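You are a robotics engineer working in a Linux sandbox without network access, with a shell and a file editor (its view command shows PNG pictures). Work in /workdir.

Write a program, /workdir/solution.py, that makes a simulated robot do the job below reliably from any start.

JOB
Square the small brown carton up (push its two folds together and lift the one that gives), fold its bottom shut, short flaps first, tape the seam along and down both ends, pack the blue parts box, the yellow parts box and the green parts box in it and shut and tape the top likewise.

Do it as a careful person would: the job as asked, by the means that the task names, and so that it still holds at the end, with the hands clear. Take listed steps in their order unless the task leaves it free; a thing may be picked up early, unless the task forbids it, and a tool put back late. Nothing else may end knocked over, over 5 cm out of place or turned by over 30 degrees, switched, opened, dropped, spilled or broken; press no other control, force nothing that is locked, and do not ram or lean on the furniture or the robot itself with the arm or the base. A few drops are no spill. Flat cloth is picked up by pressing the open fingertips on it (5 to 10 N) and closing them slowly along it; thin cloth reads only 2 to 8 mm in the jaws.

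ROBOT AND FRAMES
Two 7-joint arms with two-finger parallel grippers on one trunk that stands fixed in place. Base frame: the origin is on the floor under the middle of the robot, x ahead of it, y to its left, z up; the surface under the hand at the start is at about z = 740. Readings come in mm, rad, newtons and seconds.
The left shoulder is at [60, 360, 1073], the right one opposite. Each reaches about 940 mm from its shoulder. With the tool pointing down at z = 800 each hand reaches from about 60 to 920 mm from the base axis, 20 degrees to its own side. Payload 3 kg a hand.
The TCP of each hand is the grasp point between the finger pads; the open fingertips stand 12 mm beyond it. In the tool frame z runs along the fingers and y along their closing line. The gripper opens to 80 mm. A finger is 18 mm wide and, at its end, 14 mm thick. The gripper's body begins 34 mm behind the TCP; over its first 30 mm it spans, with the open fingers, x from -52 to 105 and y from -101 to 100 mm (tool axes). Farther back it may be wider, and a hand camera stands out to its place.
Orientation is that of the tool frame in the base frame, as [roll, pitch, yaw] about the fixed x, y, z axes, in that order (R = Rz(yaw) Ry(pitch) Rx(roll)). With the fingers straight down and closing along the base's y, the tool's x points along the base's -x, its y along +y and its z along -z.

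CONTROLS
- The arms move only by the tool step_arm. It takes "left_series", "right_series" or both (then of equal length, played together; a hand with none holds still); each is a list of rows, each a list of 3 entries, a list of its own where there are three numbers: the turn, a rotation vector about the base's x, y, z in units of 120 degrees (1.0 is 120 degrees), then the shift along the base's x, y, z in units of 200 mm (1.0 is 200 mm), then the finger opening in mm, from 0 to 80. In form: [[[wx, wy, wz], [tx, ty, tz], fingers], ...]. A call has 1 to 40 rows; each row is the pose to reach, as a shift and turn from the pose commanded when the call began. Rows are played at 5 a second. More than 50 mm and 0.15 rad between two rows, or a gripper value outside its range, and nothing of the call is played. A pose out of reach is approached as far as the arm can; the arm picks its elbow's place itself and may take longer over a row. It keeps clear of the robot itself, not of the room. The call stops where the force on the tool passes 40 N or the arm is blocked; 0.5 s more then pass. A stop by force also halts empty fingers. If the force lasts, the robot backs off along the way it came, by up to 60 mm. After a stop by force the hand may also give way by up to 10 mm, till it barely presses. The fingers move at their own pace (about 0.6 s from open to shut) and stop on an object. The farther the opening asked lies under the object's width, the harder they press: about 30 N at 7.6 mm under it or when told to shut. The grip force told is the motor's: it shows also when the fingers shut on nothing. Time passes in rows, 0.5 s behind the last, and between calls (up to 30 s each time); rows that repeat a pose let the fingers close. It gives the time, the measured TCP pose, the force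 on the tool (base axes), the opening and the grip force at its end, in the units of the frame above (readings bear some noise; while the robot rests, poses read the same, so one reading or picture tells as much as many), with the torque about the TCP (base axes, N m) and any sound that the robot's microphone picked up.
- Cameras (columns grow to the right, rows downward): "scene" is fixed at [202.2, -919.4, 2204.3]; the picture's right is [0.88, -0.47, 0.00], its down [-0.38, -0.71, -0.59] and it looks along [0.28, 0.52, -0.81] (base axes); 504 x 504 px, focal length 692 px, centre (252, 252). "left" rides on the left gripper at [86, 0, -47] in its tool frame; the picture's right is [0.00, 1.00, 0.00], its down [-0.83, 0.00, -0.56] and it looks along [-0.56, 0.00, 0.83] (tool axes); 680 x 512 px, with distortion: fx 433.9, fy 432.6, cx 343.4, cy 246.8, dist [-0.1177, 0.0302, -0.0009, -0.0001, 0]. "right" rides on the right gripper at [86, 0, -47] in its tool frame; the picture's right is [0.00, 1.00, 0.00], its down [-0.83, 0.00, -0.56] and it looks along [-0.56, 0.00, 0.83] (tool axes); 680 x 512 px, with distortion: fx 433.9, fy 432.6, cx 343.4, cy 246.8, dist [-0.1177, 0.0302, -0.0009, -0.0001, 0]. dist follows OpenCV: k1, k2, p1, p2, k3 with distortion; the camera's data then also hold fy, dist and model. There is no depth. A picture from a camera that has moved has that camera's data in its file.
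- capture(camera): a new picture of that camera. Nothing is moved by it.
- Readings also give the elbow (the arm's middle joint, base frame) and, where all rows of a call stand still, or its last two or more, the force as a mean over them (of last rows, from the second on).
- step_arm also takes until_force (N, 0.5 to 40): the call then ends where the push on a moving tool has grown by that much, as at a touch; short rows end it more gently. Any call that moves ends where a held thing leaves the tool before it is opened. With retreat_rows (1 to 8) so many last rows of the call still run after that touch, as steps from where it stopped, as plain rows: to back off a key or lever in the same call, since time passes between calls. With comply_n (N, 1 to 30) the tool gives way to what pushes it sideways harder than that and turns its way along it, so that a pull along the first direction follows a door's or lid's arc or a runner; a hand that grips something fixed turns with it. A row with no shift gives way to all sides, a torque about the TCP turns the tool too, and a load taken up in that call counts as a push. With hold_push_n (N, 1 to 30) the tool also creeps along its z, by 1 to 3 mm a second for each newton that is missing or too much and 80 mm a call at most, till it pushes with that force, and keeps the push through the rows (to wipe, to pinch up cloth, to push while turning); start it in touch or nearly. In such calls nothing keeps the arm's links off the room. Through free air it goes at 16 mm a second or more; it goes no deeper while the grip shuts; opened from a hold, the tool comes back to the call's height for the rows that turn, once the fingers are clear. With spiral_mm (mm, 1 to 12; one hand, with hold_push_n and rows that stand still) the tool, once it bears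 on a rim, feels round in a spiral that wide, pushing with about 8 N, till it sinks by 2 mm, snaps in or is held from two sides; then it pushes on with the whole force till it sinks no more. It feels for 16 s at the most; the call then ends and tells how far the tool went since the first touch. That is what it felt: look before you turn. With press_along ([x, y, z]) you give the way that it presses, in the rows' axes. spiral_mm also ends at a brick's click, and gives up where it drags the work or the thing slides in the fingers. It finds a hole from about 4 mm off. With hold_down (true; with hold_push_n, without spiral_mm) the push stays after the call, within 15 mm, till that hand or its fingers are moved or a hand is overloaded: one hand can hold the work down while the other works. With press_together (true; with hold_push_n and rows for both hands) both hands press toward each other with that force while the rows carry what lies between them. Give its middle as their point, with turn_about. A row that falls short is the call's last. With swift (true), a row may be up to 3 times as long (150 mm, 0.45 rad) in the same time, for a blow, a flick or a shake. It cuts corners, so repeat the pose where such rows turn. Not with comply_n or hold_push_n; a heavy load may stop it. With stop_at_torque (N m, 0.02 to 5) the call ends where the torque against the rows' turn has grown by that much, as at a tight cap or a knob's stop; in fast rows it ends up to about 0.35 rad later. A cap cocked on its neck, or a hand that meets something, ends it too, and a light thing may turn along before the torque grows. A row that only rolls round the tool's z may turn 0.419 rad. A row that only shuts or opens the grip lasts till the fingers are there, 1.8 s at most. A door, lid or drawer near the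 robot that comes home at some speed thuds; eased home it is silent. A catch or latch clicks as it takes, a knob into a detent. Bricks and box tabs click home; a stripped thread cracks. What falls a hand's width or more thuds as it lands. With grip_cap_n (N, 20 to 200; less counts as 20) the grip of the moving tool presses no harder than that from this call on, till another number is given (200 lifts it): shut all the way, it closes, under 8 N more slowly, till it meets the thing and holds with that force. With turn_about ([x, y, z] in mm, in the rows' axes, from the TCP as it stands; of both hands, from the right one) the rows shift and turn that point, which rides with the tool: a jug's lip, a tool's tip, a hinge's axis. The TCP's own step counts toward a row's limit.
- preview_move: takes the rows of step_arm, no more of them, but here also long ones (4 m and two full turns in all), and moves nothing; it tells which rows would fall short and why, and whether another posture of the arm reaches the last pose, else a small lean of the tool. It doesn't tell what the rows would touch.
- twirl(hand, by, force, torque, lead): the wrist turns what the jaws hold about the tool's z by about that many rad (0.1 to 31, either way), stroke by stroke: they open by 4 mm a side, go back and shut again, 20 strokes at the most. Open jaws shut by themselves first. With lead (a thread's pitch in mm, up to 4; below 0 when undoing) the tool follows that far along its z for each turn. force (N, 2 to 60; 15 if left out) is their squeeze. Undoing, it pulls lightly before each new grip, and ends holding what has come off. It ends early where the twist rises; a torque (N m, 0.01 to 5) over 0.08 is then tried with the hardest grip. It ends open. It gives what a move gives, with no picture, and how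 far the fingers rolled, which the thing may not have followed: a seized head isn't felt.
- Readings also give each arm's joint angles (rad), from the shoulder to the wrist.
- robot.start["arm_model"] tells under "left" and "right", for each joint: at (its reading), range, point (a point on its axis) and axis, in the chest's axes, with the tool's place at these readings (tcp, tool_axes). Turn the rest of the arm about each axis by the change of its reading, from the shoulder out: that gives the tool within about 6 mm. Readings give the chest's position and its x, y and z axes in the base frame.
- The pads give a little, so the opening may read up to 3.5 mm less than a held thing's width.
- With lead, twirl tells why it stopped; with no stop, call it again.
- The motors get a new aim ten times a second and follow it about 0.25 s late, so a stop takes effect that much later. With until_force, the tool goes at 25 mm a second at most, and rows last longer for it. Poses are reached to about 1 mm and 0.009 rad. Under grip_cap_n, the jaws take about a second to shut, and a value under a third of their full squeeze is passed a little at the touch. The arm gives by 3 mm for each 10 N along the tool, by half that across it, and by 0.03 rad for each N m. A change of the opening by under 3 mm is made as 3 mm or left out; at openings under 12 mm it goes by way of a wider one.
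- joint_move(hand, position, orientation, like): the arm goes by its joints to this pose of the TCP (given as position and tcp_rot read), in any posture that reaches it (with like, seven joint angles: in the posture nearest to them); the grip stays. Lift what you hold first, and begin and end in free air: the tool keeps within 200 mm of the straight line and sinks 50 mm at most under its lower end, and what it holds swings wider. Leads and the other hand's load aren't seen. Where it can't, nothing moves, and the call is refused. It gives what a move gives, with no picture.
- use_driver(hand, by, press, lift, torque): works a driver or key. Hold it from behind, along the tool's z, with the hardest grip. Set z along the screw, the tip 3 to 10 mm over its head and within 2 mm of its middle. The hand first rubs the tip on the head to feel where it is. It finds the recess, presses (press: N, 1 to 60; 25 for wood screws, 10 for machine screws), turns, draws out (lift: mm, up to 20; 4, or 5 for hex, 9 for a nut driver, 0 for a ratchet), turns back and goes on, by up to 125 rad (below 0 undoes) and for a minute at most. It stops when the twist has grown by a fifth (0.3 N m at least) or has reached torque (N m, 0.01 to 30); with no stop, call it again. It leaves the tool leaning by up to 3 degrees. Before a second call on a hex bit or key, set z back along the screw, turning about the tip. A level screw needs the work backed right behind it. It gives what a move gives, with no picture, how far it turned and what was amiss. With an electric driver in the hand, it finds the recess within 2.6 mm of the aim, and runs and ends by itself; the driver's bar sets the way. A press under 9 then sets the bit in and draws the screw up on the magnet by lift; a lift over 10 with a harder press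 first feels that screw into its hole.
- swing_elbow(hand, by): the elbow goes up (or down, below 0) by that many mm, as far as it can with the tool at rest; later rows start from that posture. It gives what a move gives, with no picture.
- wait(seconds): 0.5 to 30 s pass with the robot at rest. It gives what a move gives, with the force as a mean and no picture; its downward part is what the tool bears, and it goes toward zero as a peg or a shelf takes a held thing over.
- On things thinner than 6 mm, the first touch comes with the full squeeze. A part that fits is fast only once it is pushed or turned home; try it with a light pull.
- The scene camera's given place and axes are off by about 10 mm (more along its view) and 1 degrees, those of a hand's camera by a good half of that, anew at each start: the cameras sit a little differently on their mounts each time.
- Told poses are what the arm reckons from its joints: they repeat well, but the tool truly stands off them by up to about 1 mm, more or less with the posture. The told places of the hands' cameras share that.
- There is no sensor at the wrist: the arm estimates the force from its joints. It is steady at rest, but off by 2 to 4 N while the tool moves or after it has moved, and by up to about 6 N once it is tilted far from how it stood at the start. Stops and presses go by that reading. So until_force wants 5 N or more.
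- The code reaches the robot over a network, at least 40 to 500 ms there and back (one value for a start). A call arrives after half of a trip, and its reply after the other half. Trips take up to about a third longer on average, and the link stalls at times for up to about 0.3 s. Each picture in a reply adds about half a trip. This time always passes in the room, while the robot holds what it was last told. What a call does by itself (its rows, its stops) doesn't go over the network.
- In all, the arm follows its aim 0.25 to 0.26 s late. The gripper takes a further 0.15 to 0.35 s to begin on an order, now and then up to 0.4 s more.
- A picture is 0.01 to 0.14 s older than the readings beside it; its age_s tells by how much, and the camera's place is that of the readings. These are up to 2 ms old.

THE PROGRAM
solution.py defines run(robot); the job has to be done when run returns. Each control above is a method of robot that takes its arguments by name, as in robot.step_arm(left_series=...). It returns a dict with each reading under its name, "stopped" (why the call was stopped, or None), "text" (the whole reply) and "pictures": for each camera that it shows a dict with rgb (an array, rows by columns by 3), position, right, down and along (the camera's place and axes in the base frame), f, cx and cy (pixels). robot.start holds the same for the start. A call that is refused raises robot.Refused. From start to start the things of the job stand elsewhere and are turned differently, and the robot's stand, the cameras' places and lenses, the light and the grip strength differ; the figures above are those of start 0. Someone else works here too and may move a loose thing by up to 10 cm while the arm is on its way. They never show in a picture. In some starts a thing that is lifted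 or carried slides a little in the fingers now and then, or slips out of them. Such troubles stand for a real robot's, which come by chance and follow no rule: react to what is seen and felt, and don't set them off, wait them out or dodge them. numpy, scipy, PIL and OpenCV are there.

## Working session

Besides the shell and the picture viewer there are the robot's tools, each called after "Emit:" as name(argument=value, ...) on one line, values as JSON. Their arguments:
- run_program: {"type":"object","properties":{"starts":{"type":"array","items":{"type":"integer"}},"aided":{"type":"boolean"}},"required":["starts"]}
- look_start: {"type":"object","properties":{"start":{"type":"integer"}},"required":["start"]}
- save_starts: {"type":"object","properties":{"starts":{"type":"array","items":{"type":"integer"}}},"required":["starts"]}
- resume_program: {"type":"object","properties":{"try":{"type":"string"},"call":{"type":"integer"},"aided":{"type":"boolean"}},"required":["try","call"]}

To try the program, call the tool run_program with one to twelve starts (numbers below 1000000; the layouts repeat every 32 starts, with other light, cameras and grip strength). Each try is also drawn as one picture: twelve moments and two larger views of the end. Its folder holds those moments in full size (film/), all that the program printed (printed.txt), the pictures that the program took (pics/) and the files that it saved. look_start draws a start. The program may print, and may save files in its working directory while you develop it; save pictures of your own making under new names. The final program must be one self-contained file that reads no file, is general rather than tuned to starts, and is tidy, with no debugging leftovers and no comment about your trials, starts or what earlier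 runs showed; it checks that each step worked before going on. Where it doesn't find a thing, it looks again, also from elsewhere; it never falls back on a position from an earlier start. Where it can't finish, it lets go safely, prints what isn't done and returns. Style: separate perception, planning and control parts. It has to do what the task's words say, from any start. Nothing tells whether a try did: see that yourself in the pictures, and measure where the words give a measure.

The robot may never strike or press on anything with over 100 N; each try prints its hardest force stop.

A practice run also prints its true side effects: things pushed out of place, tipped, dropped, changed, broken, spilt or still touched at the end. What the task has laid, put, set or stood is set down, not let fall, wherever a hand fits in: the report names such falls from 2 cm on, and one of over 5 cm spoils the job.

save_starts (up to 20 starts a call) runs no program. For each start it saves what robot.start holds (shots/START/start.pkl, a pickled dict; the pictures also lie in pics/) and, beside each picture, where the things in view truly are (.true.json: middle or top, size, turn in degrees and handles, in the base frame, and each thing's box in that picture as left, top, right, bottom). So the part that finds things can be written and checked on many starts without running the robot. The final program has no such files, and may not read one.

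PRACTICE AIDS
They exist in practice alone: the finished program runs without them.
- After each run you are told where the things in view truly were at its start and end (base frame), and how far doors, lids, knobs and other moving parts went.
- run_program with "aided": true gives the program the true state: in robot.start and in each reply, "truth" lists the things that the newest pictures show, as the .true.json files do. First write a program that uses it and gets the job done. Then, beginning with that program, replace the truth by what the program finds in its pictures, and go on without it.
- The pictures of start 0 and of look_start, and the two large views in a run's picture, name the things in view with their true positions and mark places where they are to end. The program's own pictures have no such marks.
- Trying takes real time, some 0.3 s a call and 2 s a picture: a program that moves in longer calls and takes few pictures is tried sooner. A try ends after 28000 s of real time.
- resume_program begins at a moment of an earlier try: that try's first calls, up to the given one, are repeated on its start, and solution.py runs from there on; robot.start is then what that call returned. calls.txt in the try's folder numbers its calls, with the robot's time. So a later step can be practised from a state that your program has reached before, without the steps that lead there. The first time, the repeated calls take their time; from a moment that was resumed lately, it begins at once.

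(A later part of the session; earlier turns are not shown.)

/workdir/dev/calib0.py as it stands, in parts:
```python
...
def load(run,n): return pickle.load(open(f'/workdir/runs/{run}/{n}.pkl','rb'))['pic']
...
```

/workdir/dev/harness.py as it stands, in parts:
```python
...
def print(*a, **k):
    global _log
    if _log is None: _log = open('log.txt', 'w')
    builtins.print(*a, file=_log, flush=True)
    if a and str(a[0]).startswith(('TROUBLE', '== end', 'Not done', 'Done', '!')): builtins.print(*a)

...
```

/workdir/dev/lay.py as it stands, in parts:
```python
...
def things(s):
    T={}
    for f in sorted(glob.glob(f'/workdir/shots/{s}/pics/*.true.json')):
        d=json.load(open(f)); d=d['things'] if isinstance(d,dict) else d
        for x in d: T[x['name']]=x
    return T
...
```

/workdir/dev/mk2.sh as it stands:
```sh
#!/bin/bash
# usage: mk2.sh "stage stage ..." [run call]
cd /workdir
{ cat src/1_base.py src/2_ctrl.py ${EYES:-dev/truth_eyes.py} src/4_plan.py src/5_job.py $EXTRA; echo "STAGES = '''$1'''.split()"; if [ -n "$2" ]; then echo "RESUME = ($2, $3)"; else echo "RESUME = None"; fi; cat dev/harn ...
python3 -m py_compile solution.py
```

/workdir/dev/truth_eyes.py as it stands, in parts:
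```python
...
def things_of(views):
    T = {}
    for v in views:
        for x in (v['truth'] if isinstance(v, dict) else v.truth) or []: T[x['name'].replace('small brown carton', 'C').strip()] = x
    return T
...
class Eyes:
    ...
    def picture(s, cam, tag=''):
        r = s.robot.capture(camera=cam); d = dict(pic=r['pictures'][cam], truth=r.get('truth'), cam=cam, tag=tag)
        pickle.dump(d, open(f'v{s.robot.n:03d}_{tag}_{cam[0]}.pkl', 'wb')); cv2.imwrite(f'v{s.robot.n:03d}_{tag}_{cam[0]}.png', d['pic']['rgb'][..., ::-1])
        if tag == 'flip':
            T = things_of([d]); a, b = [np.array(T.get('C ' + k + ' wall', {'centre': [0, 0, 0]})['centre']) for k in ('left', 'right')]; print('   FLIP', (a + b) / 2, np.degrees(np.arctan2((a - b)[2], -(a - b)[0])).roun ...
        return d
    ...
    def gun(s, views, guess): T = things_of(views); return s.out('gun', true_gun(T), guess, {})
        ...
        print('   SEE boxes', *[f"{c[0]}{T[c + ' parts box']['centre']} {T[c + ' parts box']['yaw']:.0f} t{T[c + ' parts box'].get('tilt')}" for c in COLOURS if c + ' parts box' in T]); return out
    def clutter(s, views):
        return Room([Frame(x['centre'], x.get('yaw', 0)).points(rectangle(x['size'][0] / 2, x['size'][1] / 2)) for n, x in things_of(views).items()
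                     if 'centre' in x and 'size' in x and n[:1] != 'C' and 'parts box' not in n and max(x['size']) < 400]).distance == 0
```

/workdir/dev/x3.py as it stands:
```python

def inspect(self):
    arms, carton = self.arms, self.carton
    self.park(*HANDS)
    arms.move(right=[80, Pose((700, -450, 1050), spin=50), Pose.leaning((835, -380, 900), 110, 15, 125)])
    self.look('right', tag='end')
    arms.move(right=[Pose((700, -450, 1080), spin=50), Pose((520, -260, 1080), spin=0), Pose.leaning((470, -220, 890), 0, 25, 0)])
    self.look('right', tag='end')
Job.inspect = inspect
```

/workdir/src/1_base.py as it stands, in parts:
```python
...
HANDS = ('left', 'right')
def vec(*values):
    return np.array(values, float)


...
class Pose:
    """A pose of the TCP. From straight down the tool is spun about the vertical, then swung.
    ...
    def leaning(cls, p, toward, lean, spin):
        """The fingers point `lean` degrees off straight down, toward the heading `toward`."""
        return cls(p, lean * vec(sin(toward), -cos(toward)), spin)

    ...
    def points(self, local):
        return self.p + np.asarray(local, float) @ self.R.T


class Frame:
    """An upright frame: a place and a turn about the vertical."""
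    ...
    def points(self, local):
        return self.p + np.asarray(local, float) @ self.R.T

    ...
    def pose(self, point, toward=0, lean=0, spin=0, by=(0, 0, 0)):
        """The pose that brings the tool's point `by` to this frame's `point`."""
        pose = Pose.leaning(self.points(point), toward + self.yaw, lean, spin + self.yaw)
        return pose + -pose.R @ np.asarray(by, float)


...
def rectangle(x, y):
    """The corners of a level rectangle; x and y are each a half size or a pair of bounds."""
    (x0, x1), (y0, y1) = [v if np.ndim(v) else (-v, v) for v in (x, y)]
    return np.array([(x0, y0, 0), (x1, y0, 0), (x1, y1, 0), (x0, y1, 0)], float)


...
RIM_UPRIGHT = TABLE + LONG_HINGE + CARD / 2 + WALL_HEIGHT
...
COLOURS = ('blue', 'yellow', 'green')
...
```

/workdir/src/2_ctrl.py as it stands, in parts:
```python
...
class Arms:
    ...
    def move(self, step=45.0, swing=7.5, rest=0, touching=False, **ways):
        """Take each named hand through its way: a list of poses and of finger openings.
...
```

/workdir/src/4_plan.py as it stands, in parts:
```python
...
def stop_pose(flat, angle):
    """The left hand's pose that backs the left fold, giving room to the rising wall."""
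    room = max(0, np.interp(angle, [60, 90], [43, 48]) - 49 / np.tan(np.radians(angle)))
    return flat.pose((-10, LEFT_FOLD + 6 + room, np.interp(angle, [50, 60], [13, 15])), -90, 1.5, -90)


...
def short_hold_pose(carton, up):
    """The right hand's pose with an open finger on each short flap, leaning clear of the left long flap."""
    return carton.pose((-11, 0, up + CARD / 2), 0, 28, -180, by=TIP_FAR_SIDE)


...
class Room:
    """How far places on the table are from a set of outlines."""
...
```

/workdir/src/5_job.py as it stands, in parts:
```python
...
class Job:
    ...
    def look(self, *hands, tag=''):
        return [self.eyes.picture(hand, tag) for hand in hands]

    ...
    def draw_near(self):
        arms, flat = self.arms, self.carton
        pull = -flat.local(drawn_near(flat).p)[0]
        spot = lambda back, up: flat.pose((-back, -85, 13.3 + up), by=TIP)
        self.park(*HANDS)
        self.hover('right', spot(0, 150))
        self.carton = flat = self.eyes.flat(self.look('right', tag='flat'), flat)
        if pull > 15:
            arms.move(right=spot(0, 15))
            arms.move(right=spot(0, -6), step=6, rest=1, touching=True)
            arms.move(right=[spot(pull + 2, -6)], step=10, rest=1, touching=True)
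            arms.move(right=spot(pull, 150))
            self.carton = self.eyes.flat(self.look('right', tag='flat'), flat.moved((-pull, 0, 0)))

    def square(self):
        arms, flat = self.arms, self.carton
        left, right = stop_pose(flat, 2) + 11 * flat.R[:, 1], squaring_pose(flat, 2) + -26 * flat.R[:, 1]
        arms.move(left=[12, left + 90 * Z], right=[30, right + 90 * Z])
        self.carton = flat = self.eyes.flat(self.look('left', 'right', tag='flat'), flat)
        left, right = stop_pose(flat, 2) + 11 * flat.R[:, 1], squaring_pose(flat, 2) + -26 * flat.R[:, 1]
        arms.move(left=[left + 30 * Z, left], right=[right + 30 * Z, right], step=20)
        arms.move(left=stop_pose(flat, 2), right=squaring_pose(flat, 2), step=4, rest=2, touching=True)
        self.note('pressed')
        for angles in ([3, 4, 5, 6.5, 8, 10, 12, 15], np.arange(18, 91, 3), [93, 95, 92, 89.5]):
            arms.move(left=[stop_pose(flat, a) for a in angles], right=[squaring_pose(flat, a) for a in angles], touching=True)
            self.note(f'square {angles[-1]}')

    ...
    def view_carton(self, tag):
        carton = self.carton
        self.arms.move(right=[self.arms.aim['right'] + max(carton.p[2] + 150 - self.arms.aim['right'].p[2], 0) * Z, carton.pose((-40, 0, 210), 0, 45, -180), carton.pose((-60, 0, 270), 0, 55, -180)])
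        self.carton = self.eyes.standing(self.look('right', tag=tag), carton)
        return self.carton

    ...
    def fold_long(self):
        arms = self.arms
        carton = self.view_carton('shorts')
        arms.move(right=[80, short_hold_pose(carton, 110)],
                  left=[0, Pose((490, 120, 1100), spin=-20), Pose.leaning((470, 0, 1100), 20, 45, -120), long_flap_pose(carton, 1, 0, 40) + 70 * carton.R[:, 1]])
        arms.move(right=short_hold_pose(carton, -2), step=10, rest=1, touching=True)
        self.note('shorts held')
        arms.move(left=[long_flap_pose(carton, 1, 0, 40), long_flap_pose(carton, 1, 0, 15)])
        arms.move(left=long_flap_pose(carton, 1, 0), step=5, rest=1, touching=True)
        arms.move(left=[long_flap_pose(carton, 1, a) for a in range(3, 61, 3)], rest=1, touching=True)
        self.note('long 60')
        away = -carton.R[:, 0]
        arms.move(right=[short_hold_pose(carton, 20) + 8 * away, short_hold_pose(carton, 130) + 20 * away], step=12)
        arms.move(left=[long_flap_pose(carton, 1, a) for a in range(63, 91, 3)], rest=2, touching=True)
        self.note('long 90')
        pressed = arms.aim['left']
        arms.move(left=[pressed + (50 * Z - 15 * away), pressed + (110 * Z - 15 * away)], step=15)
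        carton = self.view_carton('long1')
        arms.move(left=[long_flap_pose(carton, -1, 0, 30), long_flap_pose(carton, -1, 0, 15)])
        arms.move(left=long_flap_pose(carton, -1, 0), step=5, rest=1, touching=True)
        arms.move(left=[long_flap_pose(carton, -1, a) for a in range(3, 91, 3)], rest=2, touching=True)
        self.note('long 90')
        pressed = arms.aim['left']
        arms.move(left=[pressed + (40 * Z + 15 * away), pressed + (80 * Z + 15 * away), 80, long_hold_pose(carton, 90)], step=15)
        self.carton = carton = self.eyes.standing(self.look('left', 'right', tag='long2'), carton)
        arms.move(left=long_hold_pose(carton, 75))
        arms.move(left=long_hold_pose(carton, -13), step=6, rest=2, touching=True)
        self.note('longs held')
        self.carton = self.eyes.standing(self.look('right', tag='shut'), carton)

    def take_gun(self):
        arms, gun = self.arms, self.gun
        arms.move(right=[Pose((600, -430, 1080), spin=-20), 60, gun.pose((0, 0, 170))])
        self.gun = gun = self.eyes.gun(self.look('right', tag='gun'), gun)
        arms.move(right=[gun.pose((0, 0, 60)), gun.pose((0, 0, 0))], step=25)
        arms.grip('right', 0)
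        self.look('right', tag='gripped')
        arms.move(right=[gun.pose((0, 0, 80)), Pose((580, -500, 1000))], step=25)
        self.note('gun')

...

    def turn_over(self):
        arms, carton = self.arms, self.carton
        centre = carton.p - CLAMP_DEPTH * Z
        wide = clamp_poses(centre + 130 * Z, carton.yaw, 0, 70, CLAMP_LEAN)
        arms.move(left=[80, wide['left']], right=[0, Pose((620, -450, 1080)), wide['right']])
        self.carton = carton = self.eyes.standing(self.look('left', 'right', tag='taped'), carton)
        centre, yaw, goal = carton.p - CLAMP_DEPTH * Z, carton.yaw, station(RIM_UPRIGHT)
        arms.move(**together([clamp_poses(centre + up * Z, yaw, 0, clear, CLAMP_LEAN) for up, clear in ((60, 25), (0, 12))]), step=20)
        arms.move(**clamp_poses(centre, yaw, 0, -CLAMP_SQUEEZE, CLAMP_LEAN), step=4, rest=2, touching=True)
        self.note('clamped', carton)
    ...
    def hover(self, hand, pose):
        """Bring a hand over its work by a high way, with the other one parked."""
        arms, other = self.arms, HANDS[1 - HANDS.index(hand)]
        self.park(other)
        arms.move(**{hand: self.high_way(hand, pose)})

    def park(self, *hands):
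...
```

```bash
cd /workdir; cut -c1-170 runs/057_start45/log.txt | tail -32; grep -c . runs/057_start33/calls.txt
```

```text
   SEE boxes b[689.0, -22.0, 760.0] -152 t0 y[906.0, -98.0, 760.0] 19 t0 g[826.0, 21.0, 760.0] -26 t0
== clear_table @18 t=19 [ 0.4  0.2  0.   2.  -0.6  0.4 -2.3] [-0.2  0.1  0.2  2.2 -0.3  0.2 -2.8]
[19] parked left [ 0.1 -0.4 -0.1  2.5 -0.   1.1 -0.4] [ 0.1 -0.4 -0.1  2.5 -0.   1.1 -0.4] [ 479.9  380.5 1079.8] | l lag[0. 0. 0.] F[-1.1 -0.9  2. ] g80.0 | r lag[0. 0. 
[20] parked right [-0.7 -0.3  0.2  2.4  0.1  1.1 -0.5] [-0.5 -0.3 -0.   2.4 -0.   1.1 -0.5] [ 450.3 -560.3 1079.5] | l lag[0. 0. 0.] F[0.5 0.  1.7] g80.0 | r lag[0. 0. 0.
[20] [(np.str_('green'), 'drag', 'left', [656.0, 102.0]), (np.str_('blue'), 'lift', 'left', [800.0, 330.0]), (np.str_('yellow'), 'drag', 'right', [728.0, 6.0])] | l lag[0
   SEE boxes b[689.0, -22.0, 760.0] -152 t0 y[906.0, -98.0, 760.0] 19 t0 g[826.0, 21.0, 760.0] -26 t0
   SEE boxes b[689.0, -22.0, 760.0] -152 t0 y[906.0, -98.0, 760.0] 19 t0 g[826.0, 21.0, 760.0] -26 t0
[25] on box | l lag[0.2 0.6 3.4] F[-3.8  3.  10.4] g0.0 | r lag[-0.2  0.   0.1] F[ 1.  -0.5 -0.7] g80.0
[26] dragged | l lag[ 1.7 -0.1  3.3] F[1.8 0.7 8.2] g0.0 | r lag[-0.2  0.   0. ] F[ 0.4 -0.8 -0.5] g80.0
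   SEE boxes b[689.0, -22.0, 760.0] -152 t0 y[906.0, -98.0, 760.0] 19 t0 g[657.0, 101.0, 760.0] -26 t0
[28] goal [656. 102. 740.] -26 | l lag[0. 0. 0.] F[-2.   1.6  3.4] g0.0 | r lag[ 0.3  0.2 -0.1] F[-0.4  0.4 -0.5] g80.0
   SEE boxes b[689.0, -22.0, 760.0] -152 t0 y[906.0, -98.0, 760.0] 19 t0 g[657.0, 101.0, 760.0] -26 t0
   SEE boxes b[689.0, -22.0, 760.0] -152 t0 y[906.0, -98.0, 760.0] 19 t0 g[657.0, 101.0, 760.0] -26 t0
[34] picked | l lag[-0.1  0.   0.2] F[-1.3 -0.9  1.3] g51.1 | r lag[0. 0. 0.] F[ 0.4 -1.3  0.5] g80.0
[37] set | l lag[ 3.   0.4 10.3] F[-2.6  1.1 25.1] g51.1 | r lag[-0.8 -0.1  0.2] F[-0.3 -1.   0. ] g80.0
   SEE boxes b[801.0, 329.0, 778.0] 29 t0 y[906.0, -98.0, 760.0] 19 t0 g[657.0, 101.0, 760.0] -26 t0
[42] parked left [ 0.7 -0.5 -0.7  2.4 -0.3  1.1 -0.1] [ 0.  -0.4 -0.   2.5 -0.   1.1 -0.4] [ 479.9  379.3 1081.6] | l lag[0. 0. 0.] F[ 0.  -1.5  1.3] g66.0 | r lag[-0.1  
   SEE boxes b[801.0, 329.0, 778.0] 29 t0 y[906.0, -98.0, 760.0] 19 t0 g[657.0, 101.0, 760.0] -26 t0
   SEE boxes b[801.0, 329.0, 778.0] 29 t0 y[906.0, -98.0, 760.0] 19 t0 g[657.0, 101.0, 760.0] -26 t0
[47] on box | l lag[0.2 0.1 0.1] F[ 0.1 -1.6  3.7] g66.0 | r lag[0.6 0.6 2.7] F[ 1.1 -2.   5.8] g0.0
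[48] dragged | l lag[0.2 0.1 0.1] F[-1.5 -3.3  1.8] g66.0 | r lag[0.3 1.4 2.5] F[ 1.9 -4.   2.7] g0.0
   SEE boxes b[801.0, 329.0, 778.0] 29 t0 y[727.0, 8.0, 760.0] 18 t0 g[657.0, 101.0, 760.0] -26 t0
[50] goal [728.   6. 740.] 19 | l lag[0.5 0.2 0. ] F[-1.2 -2.2  1.2] g66.0 | r lag[0. 0. 0.] F[ 1.4 -1.  -1. ] g0.0
== draw_near @50 t=92 [ 0.  -0.4 -0.1  2.5 -0.   1.1 -0.4] [ 0.8  0.7 -0.3  1.8 -0.4 -0.1 -2.4]
[52] parked right [-0.1 -0.4 -0.4  2.4 -0.2  1.1 -0.3] [-0.5 -0.3 -0.   2.4 -0.   1.1 -0.5] [ 449.9 -559.5 1080.5] | l lag[0.4 0.2 0. ] F[0.4 0.3 1. ] g66.0 | r lag[0. 0.
   SEE flat [ 672. -248.  740.] 2.0 lw=2 rw=2
   SEE flat [ 640. -249.  740.] 2.0 lw=2 rw=2
== square @59 t=111 [ 0.  -0.4 -0.1  2.5 -0.   1.1 -0.4] [-0.2  0.3  0.3  2.1 -0.1  0.7  0.1]
   SEE flat [ 640. -249.  740.] 2.0 lw=2 rw=2
TROUBLE a move was halted (stopped in row 6 (left hand): the force on the tool passed its limit at 40 N (the readings are from after the stop); the commanded pose is now 
[63] at | l lag[0. 0. 0.] F[0.2 0.8 1.2] g12.2 | r lag[0. 0. 0.] F[0.5 0.5 0.3] g29.9
{'left': array([ 625.8, -112.9,  752.9]), 'right': array([ 661. , -560.5,  762.2])}
317
```

View /workdir/runs/057_start45/film.png

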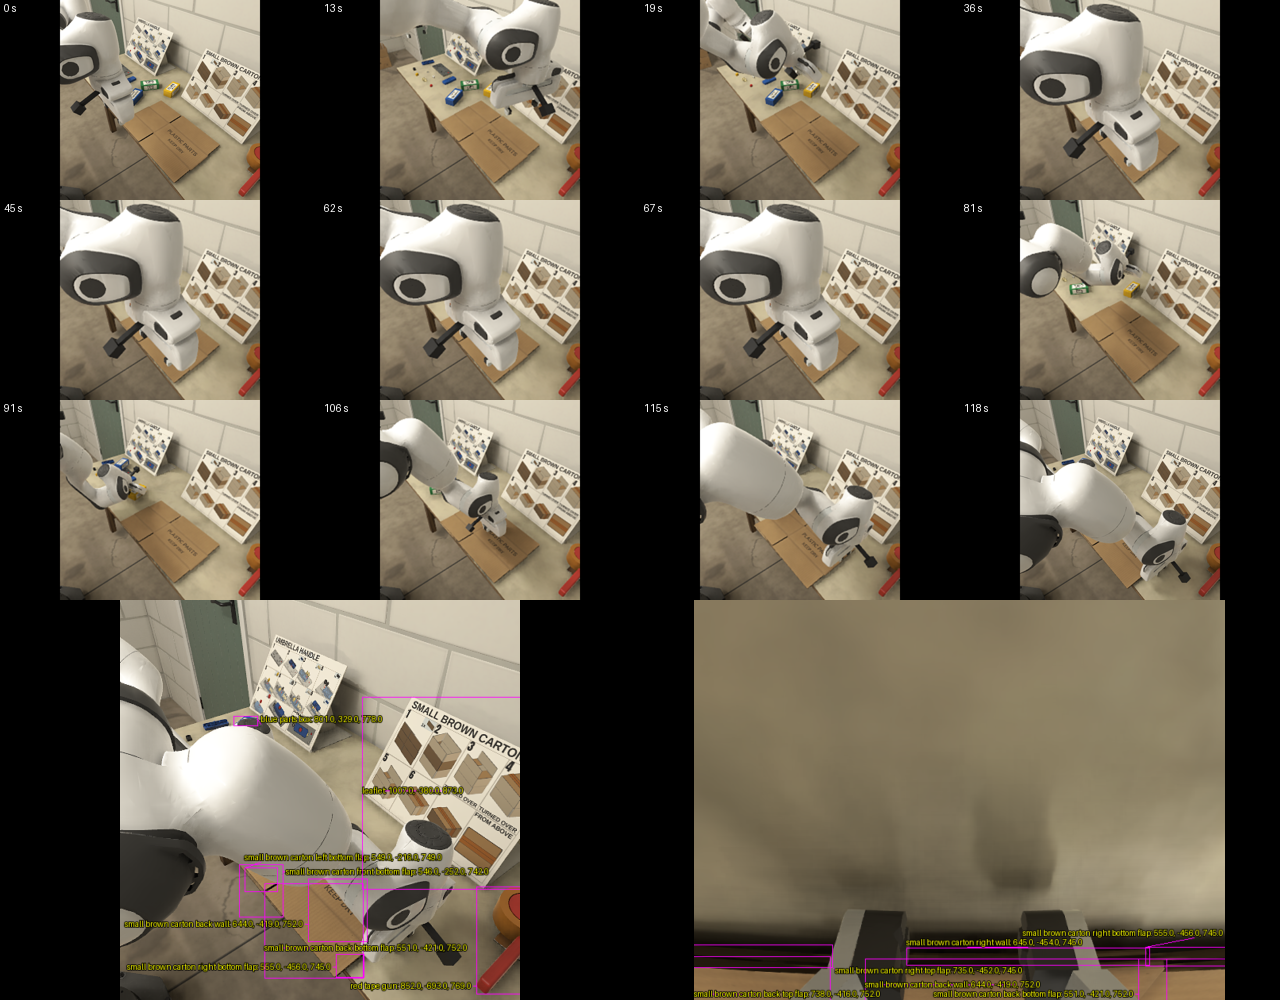

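```bash
cd /workdir; cat dev/x3.py; python3 - <<'E'
s=open('dev/truth_eyes.py').read()
s=s.replace("cam=cam, tag=tag)","cam=cam, tag=tag, reading={k: v for k, v in r.items() if k.startswith(('left', 'right'))})")
s=s.replace("""    def clutter(s, views):
        return Room([""","""    def clutter(s, views):
        return Room([Frame(x['centre'], 0).points(rectangle(120, 120)) + 90 * Y for n, x in things_of(views).items() if n == 'blue upper shell'] + [""")
open('dev/truth_eyes.py','w').write(s)
s=open('src/5_job.py').read()
s=s.replace("""        arms.move(left=[left + 30 * Z, left], right=[right + 30 * Z, right], step=20)
""","""        arms.move(left=left + 30 * Z, right=right + 30 * Z, step=20)
        self.look('left', 'right', tag='flatclose')
        arms.move(left=left + 8 * Z, right=right + 8 * Z, step=11)
        arms.move(left=left, right=right, step=2.5)
""")
s=s.replace("self.hover('right', spot(0, 150))","self.hover('right', spot(0, 250))").replace("arms.move(right=spot(pull, 150))","arms.move(right=spot(pull, 250))")
s=s.replace("""            arms.move(right=spot(0, 15))
""","""            arms.move(right=spot(0, 45))
            self.look('right', tag='flatclose')
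            arms.move(right=spot(0, 12))
""")
s=s.replace("""        self.park(*HANDS)
        for end in (-1, 1):
            carton = self.view_carton('open')
""","""        self.park(*HANDS)
        arms.move(left=[Pose((560, 230, 1130), spin=-20), self.carton.pose((280, 20, 210), -180, 70, 0)])
        for end in (-1, 1):
            carton = self.view_carton('open')
            self.look('left', tag='open')
""")
s=s.replace("""        carton = self.view_carton('shorts')
        arms.move(right=[80""","""        carton = self.view_carton('shorts')
        self.look('left', tag='shorts')
        self.park('left')
        arms.move(right=[80""")
s=s.replace("""        arms.move(right=short_hold_pose(carton, -2), step=10""","""        self.look('left', 'right', tag='shorts2')
        arms.move(right=short_hold_pose(carton, -2), step=10""")
s=s.replace("""        carton = self.view_carton('long1')
""","""        carton = self.view_carton('long1')
        self.look('left', tag='long1')
""")
s=s.replace("self.look('right', tag='shut')","self.look('left', 'right', tag='shut')")
s=s.replace("""        arms.move(right=[gun.pose((0, 0, 60)), gun.pose((0, 0, 0))], step=25)
""","""        arms.move(right=gun.pose((0, 0, 50)), step=25)
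        self.look('right', tag='gunclose')
        arms.move(right=gun.pose((0, 0, 0)), step=25)
""")
s=s.replace("""    def turn_over(self):
""","""    def inspect(self):
        arms, carton = self.arms, self.carton
        self.park('left')
        arms.move(right=Pose((600, -430, 1100)))
        self.view_carton('top')
        up = (carton.p[2] - RIM_UPRIGHT) * Z
        arms.move(right=[Pose((640, -420, 1100), spin=20), Pose((780, -400, 1050), spin=120), Pose.leaning(vec(835, -380, 900) + up, 110, 15, 125)])
        self.look('right', tag='farwall')
        arms.move(right=[Pose((780, -400, 1050), spin=120), Pose((600, -400, 1100), spin=20), Pose((470, -220, 1080)), Pose.leaning(vec(470, -220, 890) + up, 0, 25, 0)])
        self.look('right', tag='nearwall')
        arms.move(right=[Pose((470, -220, 1080)), Pose((560, -430, 1080))])

    def turn_over(self):
""")
open('src/5_job.py','w').write(s)
s=open('src/4_plan.py').read()
s=s.replace("np.interp(angle, [50, 60], [13, 15])","np.interp(angle, [50, 60], [13.4, 15])")
open('src/4_plan.py','w').write(s)
s=open('dev/ALL').read().replace('put_gun','put_gun inspect'); open('dev/ALL','w').write(s)
E
dev/mk2.sh "$(cat dev/ALL)"; cat dev/dry.py
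```

```text
def inspect(self):
    arms, carton = self.arms, self.carton
    self.park(*HANDS)
    arms.move(right=[80, Pose((700, -450, 1050), spin=50), Pose.leaning((835, -380, 900), 110, 15, 125)])
    self.look('right', tag='end')
    arms.move(right=[Pose((700, -450, 1080), spin=50), Pose((520, -260, 1080), spin=0), Pose.leaning((470, -220, 890), 0, 25, 0)])
    self.look('right', tag='end')
Job.inspect = inspect
import sys,os; sys.path.insert(0,'/workdir/dev'); os.makedirs('/tmp/dry',exist_ok=True); os.chdir('/tmp/dry')
exec(open('/workdir/solution.py').read())
from fake import Fake
from lay import things
RESUME=None; Job.note=Job.twist=lambda *a:None
for start in map(int,sys.argv[1:]):
    c=things(start)['small brown carton']; flat=Frame((*c['centre'][:2],740),c['yaw']+90)
    class Eyes:
        def __init__(s,r): pass
        picture=lambda *a:None
        flat=lambda s,v,g:g or flat
        lying=standing=lambda s,v,g:g
        clutter=lambda s,v:Room([rectangle((600,820),(flat.p[1]+440,900))]).distance==0
        boxes=lambda s,v,g:g or ({} if hasattr(s,'b') else setattr(s,'b',1) or {k:Box((*things(start)[k+' parts box']['centre'][:2],740),things(start)[k+' parts box']['yaw'],BOX) for k in COLOURS})
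        gun=lambda s,v,g:g or Frame((707,flat.p[1]-440,769),8)
    import builtins; pr=builtins.print; builtins.print=lambda *a,**k:None if str(a[0]).startswith(('==','[')) else pr(*a,**k)
    pr('start',start); r=Fake(start); run(r); builtins.print=pr; print('t',r.rows/5,'calls',r.calls)
```

```bash
cd /workdir; timeout 500 python3 dev/dry.py 9 2>&1 | tail -30 | cut -c1-200
```

```text
start 9
survey         l: m0.70@j4 dq0.17  [0.5, 0.2, -0.1, 2.0, -0.5, 0.4, -2.3] r: m0.45@j4 dq0.15  [-0.1, 0.1, 0.2, 2.2, -0.3, 0.2, -2.8]
Traceback (most recent call last):
  File "/workdir/dev/dry.py", line 17, in <module>
    pr('start',start); r=Fake(start); run(r); builtins.print=pr; print('t',r.rows/5,'calls',r.calls)
                                      ~~~^^^
  File "<string>", line 1053, in run
  File "<string>", line 1, in <module>
  File "<string>", line 963, in clear_table
  File "<string>", line 883, in park
  File "<string>", line 227, in take_posture
  File "<string>", line 1014, in __getattr__
AttributeError: 'Fake' object has no attribute 'joint_move'
```

Emit:
run_program(starts=[41,57,45], aided=true)

```text
start 41: the program ran to its end; ended at 118 s after 72 calls; force stops 1, the hardest at 49 N; side effects: pc gun is still touched; picture: runs/058_start41/film.png
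truly, at the start (base frame, mm): small brown carton middle [676.0, -310.0, 742.0], turned -79.0 degrees; blue parts box middle [655.0, -23.0, 760.0], turned 90.0 degrees; small brown carton inside top [633.0, -319.0, 828.0], turned -79.0 degrees; yellow parts box middle [851.0, -108.0, 760.0], turned -15.0 degrees; green parts box middle [750.0, 11.0, 760.0], turned -120.0 degrees; small brown carton left bottom flap middle [581.0, -294.0, 749.0], turned to 0.0 degrees (shut 90.0, open 0.0); small brown carton front bottom flap middle [584.0, -329.0, 742.0], turned to 0.0 degrees (shut 90.0, open 0.0); red button middle [640.0, 180.0, 746.0], turned -90.0 degrees; blue upper shell middle [760.0, 160.0, 750.0], turned 5.0 degrees; small brown carton back bottom flap middle [618.0, -495.0, 752.0], turned to 0.0 degrees (shut 90.0, open 0.0); cream shaft socket middle [633.0, 259.0, 750.0], turned -80.0 degrees; white catch middle [699.0, 265.0, 745.0], turned -105.0 degrees; small brown carton left wall middle [670.0, -276.0, 749.0], turned to 2.0 degrees (shut 90.0, open 0.0); small brown carton right bottom flap middle [628.0, -529.0, 745.0], turned to -0.0 degrees (shut 90.0, open 0.0); steel spring middle [695.0, 345.0, 744.0], turned -90.0 degrees; yellow lock block middle [620.0, 355.0, 748.0], turned -70.0 degrees
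truly, at the end (base frame, mm): small brown carton middle [660.0, -314.0, 742.0], turned -78.0 degrees; blue parts box middle [655.0, -23.0, 760.0], turned 90.0 degrees; yellow parts box middle [596.0, 102.0, 760.0], turned -90.0 degrees; green parts box middle [752.0, 29.0, 760.0], turned -90.0 degrees; red tape gun middle [748.0, -685.0, 772.0], turned 23.0 degrees; small brown carton left wall middle [653.0, -279.0, 749.0], turned to 2.0 degrees (shut 90.0, open 0.0); small brown carton right wall middle [701.0, -515.0, 745.0], turned to 2.0 degrees (shut 90.0, open 0.0); small brown carton left bottom flap middle [565.0, -297.0, 749.0], turned to 0.0 degrees (shut 90.0, open 0.0); small brown carton left top flap middle [741.0, -261.0, 749.0], turned to 0.0 degrees (shut 90.0, open 0.0); small brown carton back wall middle [694.0, -480.0, 752.0], turned to 178.0 degrees (shut 90.0, open 0.0); small brown carton front bottom flap middle [568.0, -332.0, 742.0], turned to 0.1 degrees (shut 90.0, open 0.0); small brown carton right bottom flap middle [613.0, -532.0, 745.0], turned to -0.0 degrees (shut 90.0, open 0.0); small brown carton back top flap middle [786.0, -461.0, 752.0], turned to 0.0 degrees (shut 90.0, open 0.0); small brown carton front top flap middle [752.0, -295.0, 742.0], turned to 0.0 degrees (shut 90.0, open 0.0); small brown carton back bottom flap middle [602.0, -499.0, 752.0], turned to 0.0 degrees (shut 90.0, open 0.0); leaflet middle [1024.0, -385.0, 873.0], turned -90.0 degrees
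truly, parts that move: small brown carton left bottom flap turns from 90 (shut) to 0 (open) degrees: 0 at the start, 0 to 0 on the way, 0 at the end; small brown carton front bottom flap turns from 90 (shut) to 0 (open) degrees: 0 at the start, 0 to 0.1 on the way, 0.1 at the end; small brown carton back bottom flap turns from 90 (shut) to 0 (open) degrees: 0 at the start, 0 to 0 on the way, 0 at the end; small brown carton left wall turns from 90 (shut) to 0 (open) degrees: 2 at the start, 2 to 2 on the way, 2 at the end; small brown carton right bottom flap turns from 90 (shut) to 0 (open) degrees: -0 at the start, -0 to -0 on the way, -0 at the end; small brown carton left top flap turns from 90 (shut) to 0 (open) degrees: 0 at the start, 0 to 0 on the way, 0 at the end; small brown carton front top flap turns from 90 (shut) to 0 (open) degrees: 0 at the start, 0 to 0 on the way, 0 at the end; small brown carton back wall turns from 90 (shut) to 0 (open) degrees: 178 at the start, 178 to 178 on the way, 178 at the end
TROUBLE a move was halted (stopped in row 3 (right hand): the force on the tool passed its limit at 49 N (the readings are from after the stop); the commanded pose is now the measured one)

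start 57: the program ran to its end; ended at 342 s after 151 calls; force stops 1, the hardest at 41 N; side effects: pc clips is still touched; picture: runs/058_start57/film.png
truly, at the start (base frame, mm): small brown carton middle [725.0, -290.0, 742.0], turned -89.0 degrees; blue parts box middle [604.0, 9.0, 760.0], turned 96.0 degrees; small brown carton inside top [680.0, -291.0, 828.0], turned -89.0 degrees; yellow parts box middle [695.0, 5.0, 760.0], turned -69.0 degrees; green parts box middle [788.0, 98.0, 760.0], turned 93.0 degrees; red button middle [640.0, 230.0, 746.0], turned -90.0 degrees; blue upper shell middle [760.0, 210.0, 750.0], turned 5.0 degrees; cream shaft socket middle [633.0, 309.0, 750.0], turned -80.0 degrees; white catch middle [699.0, 315.0, 745.0], turned -105.0 degrees; small brown carton left bottom flap middle [634.0, -257.0, 749.0], turned to 0.0 degrees (shut 90.0, open 0.0); small brown carton front bottom flap middle [631.0, -292.0, 742.0], turned to 0.0 degrees (shut 90.0, open 0.0); steel spring middle [695.0, 395.0, 744.0], turned -90.0 degrees; yellow lock block middle [620.0, 405.0, 748.0], turned -70.0 degrees; small brown carton back bottom flap middle [635.0, -462.0, 752.0], turned to 0.0 degrees (shut 90.0, open 0.0); small brown carton left wall middle [724.0, -255.0, 749.0], turned to 2.0 degrees (shut 90.0, open 0.0); small brown carton right bottom flap middle [639.0, -497.0, 745.0], turned to -0.0 degrees (shut 90.0, open 0.0)
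truly, at the end (base frame, mm): small brown carton middle [667.0, -314.0, 876.0], turned -12.0 degrees; blue parts box middle [604.0, 9.0, 760.0], turned 96.0 degrees; small brown carton inside top [685.0, -229.0, 921.0], turned -12.0 degrees; yellow parts box middle [696.0, 6.0, 760.0], turned -68.0 degrees; small brown carton back wall middle [710.0, -146.0, 876.0], turned to 92.3 degrees (shut 90.0, open 0.0); small brown carton front top flap middle [667.0, -314.0, 783.0], turned to 0.7 degrees (shut 90.0, open 0.0); small brown carton back bottom flap middle [701.0, -188.0, 927.0], turned to 90.3 degrees (shut 90.0, open 0.0); small brown carton front bottom flap middle [676.0, -272.0, 927.0], turned to 90.2 degrees (shut 90.0, open 0.0); small brown carton right bottom flap middle [766.0, -245.0, 923.0], turned to 90.0 degrees (shut 90.0, open 0.0); small brown carton left bottom flap middle [611.0, -215.0, 923.0], turned to 90.0 degrees (shut 90.0, open 0.0); small brown carton right wall middle [808.0, -255.0, 876.0], turned to 87.7 degrees (shut 90.0, open 0.0); small brown carton left wall middle [569.0, -205.0, 876.0], turned to 87.7 degrees (shut 90.0, open 0.0); small brown carton left top flap middle [569.0, -205.0, 787.0], turned to 0.0 degrees (shut 90.0, open 0.0); leaflet middle [1000.0, -320.0, 873.0], turned -92.0 degrees; blue upper shell middle [760.0, 210.0, 750.0], turned 5.0 degrees; red tape gun middle [741.0, -673.0, 769.0], turned 8.0 degrees
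truly, parts that move: small brown carton left bottom flap turns from 90 (shut) to 0 (open) degrees: 0 at the start, 0 to 116.3 on the way, 90 at the end; small brown carton front bottom flap turns from 90 (shut) to 0 (open) degrees: 0 at the start, -3.9 to 90.3 on the way, 90.2 at the end; small brown carton back bottom flap turns from 90 (shut) to 0 (open) degrees: 0 at the start, -2.9 to 90.3 on the way, 90.3 at the end; small brown carton left wall turns from 90 (shut) to 0 (open) degrees: 2 at the start, 2 to 90 on the way, 87.7 at the end; small brown carton right bottom flap turns from 90 (shut) to 0 (open) degrees: -0 at the start, -0.2 to 118.7 on the way, 90 at the end; small brown carton back wall turns from 90 (shut) to 0 (open) degrees: 178 at the start, 90 to 178 on the way, 92.3 at the end; small brown carton right wall turns from 90 (shut) to 0 (open) degrees: 2 at the start, 2 to 90 on the way, 87.7 at the end; small brown carton left top flap turns from 90 (shut) to 0 (open) degrees: 0 at the start, 0 to 0 on the way, 0 at the end
TROUBLE a move was halted (stopped in row 4 (left hand): the force on the tool passed its limit at 41 N (the readings are from after the stop); the commanded pose is now the measured one)

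start 45: the program ran to its end; ended at 57 s after 21 calls; force stops 0; side effects: none; picture: runs/058_start45/film.png
truly, at the start (base frame, mm): small brown carton middle [672.0, -248.0, 742.0], turned -88.0 degrees; blue parts box middle [689.0, -22.0, 760.0], turned -152.0 degrees; small brown carton inside top [628.0, -250.0, 828.0], turned -88.0 degrees; yellow parts box middle [906.0, -98.0, 760.0], turned 19.0 degrees; green parts box middle [826.0, 21.0, 760.0], turned -26.0 degrees; red button middle [640.0, 180.0, 746.0], turned -90.0 degrees; cream shaft socket middle [633.0, 259.0, 750.0], turned -80.0 degrees; small brown carton back bottom flap middle [584.0, -421.0, 752.0], turned to 0.0 degrees (shut 90.0, open 0.0); white catch middle [699.0, 265.0, 745.0], turned -105.0 degrees; blue upper shell middle [760.0, 160.0, 750.0], turned 5.0 degrees; small brown carton front bottom flap middle [579.0, -251.0, 742.0], turned to 0.0 degrees (shut 90.0, open 0.0); small brown carton right bottom flap middle [589.0, -456.0, 745.0], turned to -0.0 degrees (shut 90.0, open 0.0); small brown carton left bottom flap middle [581.0, -216.0, 749.0], turned to 0.0 degrees (shut 90.0, open 0.0); yellow lock block middle [620.0, 355.0, 748.0], turned -70.0 degrees; steel spring middle [695.0, 345.0, 744.0], turned -90.0 degrees; small brown carton back wall middle [677.0, -418.0, 752.0], turned to 178.0 degrees (shut 90.0, open 0.0)
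truly, at the end (base frame, mm): small brown carton middle [672.0, -248.0, 742.0], turned -88.0 degrees; blue parts box middle [689.0, -22.0, 760.0], turned -152.0 degrees; small brown carton inside top [628.0, -250.0, 828.0], turned -88.0 degrees; yellow parts box middle [906.0, -98.0, 760.0], turned 19.0 degrees; green parts box middle [826.0, 21.0, 760.0], turned -26.0 degrees; yellow lock block middle [620.0, 355.0, 748.0], turned -70.0 degrees; small brown carton right bottom flap middle [589.0, -456.0, 745.0], turned to -0.0 degrees (shut 90.0, open 0.0); small brown carton back bottom flap middle [584.0, -421.0, 752.0], turned to 0.0 degrees (shut 90.0, open 0.0); cream shaft socket middle [633.0, 259.0, 750.0], turned -80.0 degrees; steel spring middle [695.0, 345.0, 744.0], turned -90.0 degrees; white catch middle [699.0, 265.0, 745.0], turned -105.0 degrees; small brown carton right wall middle [678.0, -453.0, 745.0], turned to 2.0 degrees (shut 90.0, open 0.0); red button middle [640.0, 180.0, 746.0], turned -90.0 degrees; small brown carton back wall middle [677.0, -418.0, 752.0], turned to 178.0 degrees (shut 90.0, open 0.0)
truly, parts that move: small brown carton back bottom flap turns from 90 (shut) to 0 (open) degrees: 0 at the start, 0 to 0 on the way, 0 at the end; small brown carton front bottom flap turns from 90 (shut) to 0 (open) degrees: 0 at the start, 0 to 0 on the way, 0 at the end; small brown carton right bottom flap turns from 90 (shut) to 0 (open) degrees: -0 at the start, -0 to -0 on the way, -0 at the end; small brown carton left bottom flap turns from 90 (shut) to 0 (open) degrees: 0 at the start, 0 to 0 on the way, 0 at the end; small brown carton back wall turns from 90 (shut) to 0 (open) degrees: 178 at the start, 178 to 178 on the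 way, 178 at the end; small brown carton left wall turns from 90 (shut) to 0 (open) degrees: 2 at the start, 2 to 2 on the way, 2 at the end; small brown carton left top flap turns from 90 (shut) to 0 (open) degrees: 0 at the start, 0 to 0 on the way, 0 at the end; small brown carton right wall turns from 90 (shut) to 0 (open) degrees: 2 at the start, 2 to 2 on the way, 2 at the end
TROUBLE there is no way to get the parts boxes within reach
```

```bash
cd /workdir; cat > dev/col.py <<'E'
import sys,pickle,json; sys.path.insert(0,'/workdir/dev')
exec(open('/workdir/src/1_base.py').read())
from lay import things
np.set_printoptions(precision=2,suppress=True,linewidth=200)
def proj(p,P):
    q=(np.asarray(P,float)-p['position'])@np.column_stack([p['right'],p['down'],p['along']])
    K=np.array([[p['f'],0,p['cx']],[0,p['fy'],p['cy']],[0,0,1]])
    ok=(q[:,2]>20)&(np.hypot(q[:,0],q[:,1])<q[:,2]*1.1)
    uv=cv2.projectPoints(q,np.zeros(3),np.zeros(3),K,np.array(p['dist']))[0][:,0]
    ok&=(uv[:,0]>2)&(uv[:,0]<677)&(uv[:,1]>2)&(uv[:,1]<340)
    return uv[ok].astype(int)
def ch(p,P):
    uv=proj(p,P)
    if len(uv)<8: return np.full(3,np.nan)
    c=np.log(p['rgb'][uv[:,1],uv[:,0]]+6.); return np.median(np.c_[c[:,0]-c[:,1],c[:,1]-c[:,2],c[:,1]],0)
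r=np.random.default_rng(0); rows=[]
for i in range(32):
    st=pickle.load(open(f'shots/{i}/start.pkl','rb')); T=things(i); c=T['small brown carton']; fl=Frame((*c['centre'][:2],750),c['yaw']+90)
    p=st['pictures']['right']; U=lambda a,b:r.uniform(a,b,(400,3))
    card=ch(p,fl.points(U((-120,-280,0),(120,110,0)))); tab=ch(p,np.r_[fl.points(U((-120,128,-10),(120,150,-10))),fl.points(U((-120,-325,-10),(120,-305,-10)))]); flo=ch(p,U((300,-400,740),(470,100,740)))
    out=[tab,card-tab,flo-tab]
    p=st['pictures']['left']; tabl=ch(p,U((570,-50,740),(860,400,740)))
    for k in COLOURS:
        b=T[k+' parts box']; B=Frame(b['centre'],b['yaw']); out.append(ch(p,B.points(np.r_[U((-51,-20,20),(-48,20,20)),U((48,-20,20),(51,20,20))]))-tabl)
    rows.append(np.concatenate(out))
rows=np.array(rows)
for n,k in zip('tab card floor blue yellow green'.split(),range(6)): print(n,*[np.nanpercentile(rows[:,3*k:3*k+3],q,0) for q in (0,10,50,90,100)])
E
python3 dev/col.py 2>&1 | grep -v Warn
```

```text
tab [0.03 0.1  4.58] [0.05 0.13 4.79] [0.08 0.2  4.92] [0.12 0.23 5.08] [0.14 0.26 5.25]
card [ 0.14  0.15 -0.4 ] [ 0.15  0.15 -0.25] [ 0.15  0.16 -0.19] [ 0.16  0.17 -0.08] [ 0.16  0.17 -0.02]
floor [ 0.01 -0.05 -0.47] [ 0.01 -0.05 -0.35] [ 0.02 -0.04 -0.26] [ 0.03 -0.03 -0.16] [ 0.03 -0.02 -0.13]
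blue [-0.63 -0.74 -0.87] [-0.61 -0.73 -0.68] [-0.58 -0.72 -0.6 ] [-0.47 -0.66 -0.54] [-0.39 -0.56 -0.45]
yellow [ 0.03  0.03 -0.21] [ 0.15  0.96 -0.13] [ 0.17  1.31 -0.03] [0.17 1.39 0.09] [0.19 1.42 0.12]
green [-0.84 -0.11 -0.59] [-0.83  0.29 -0.49] [-0.79  0.33 -0.39] [-0.7   0.34 -0.31] [-0.03  0.35  0.25]
```

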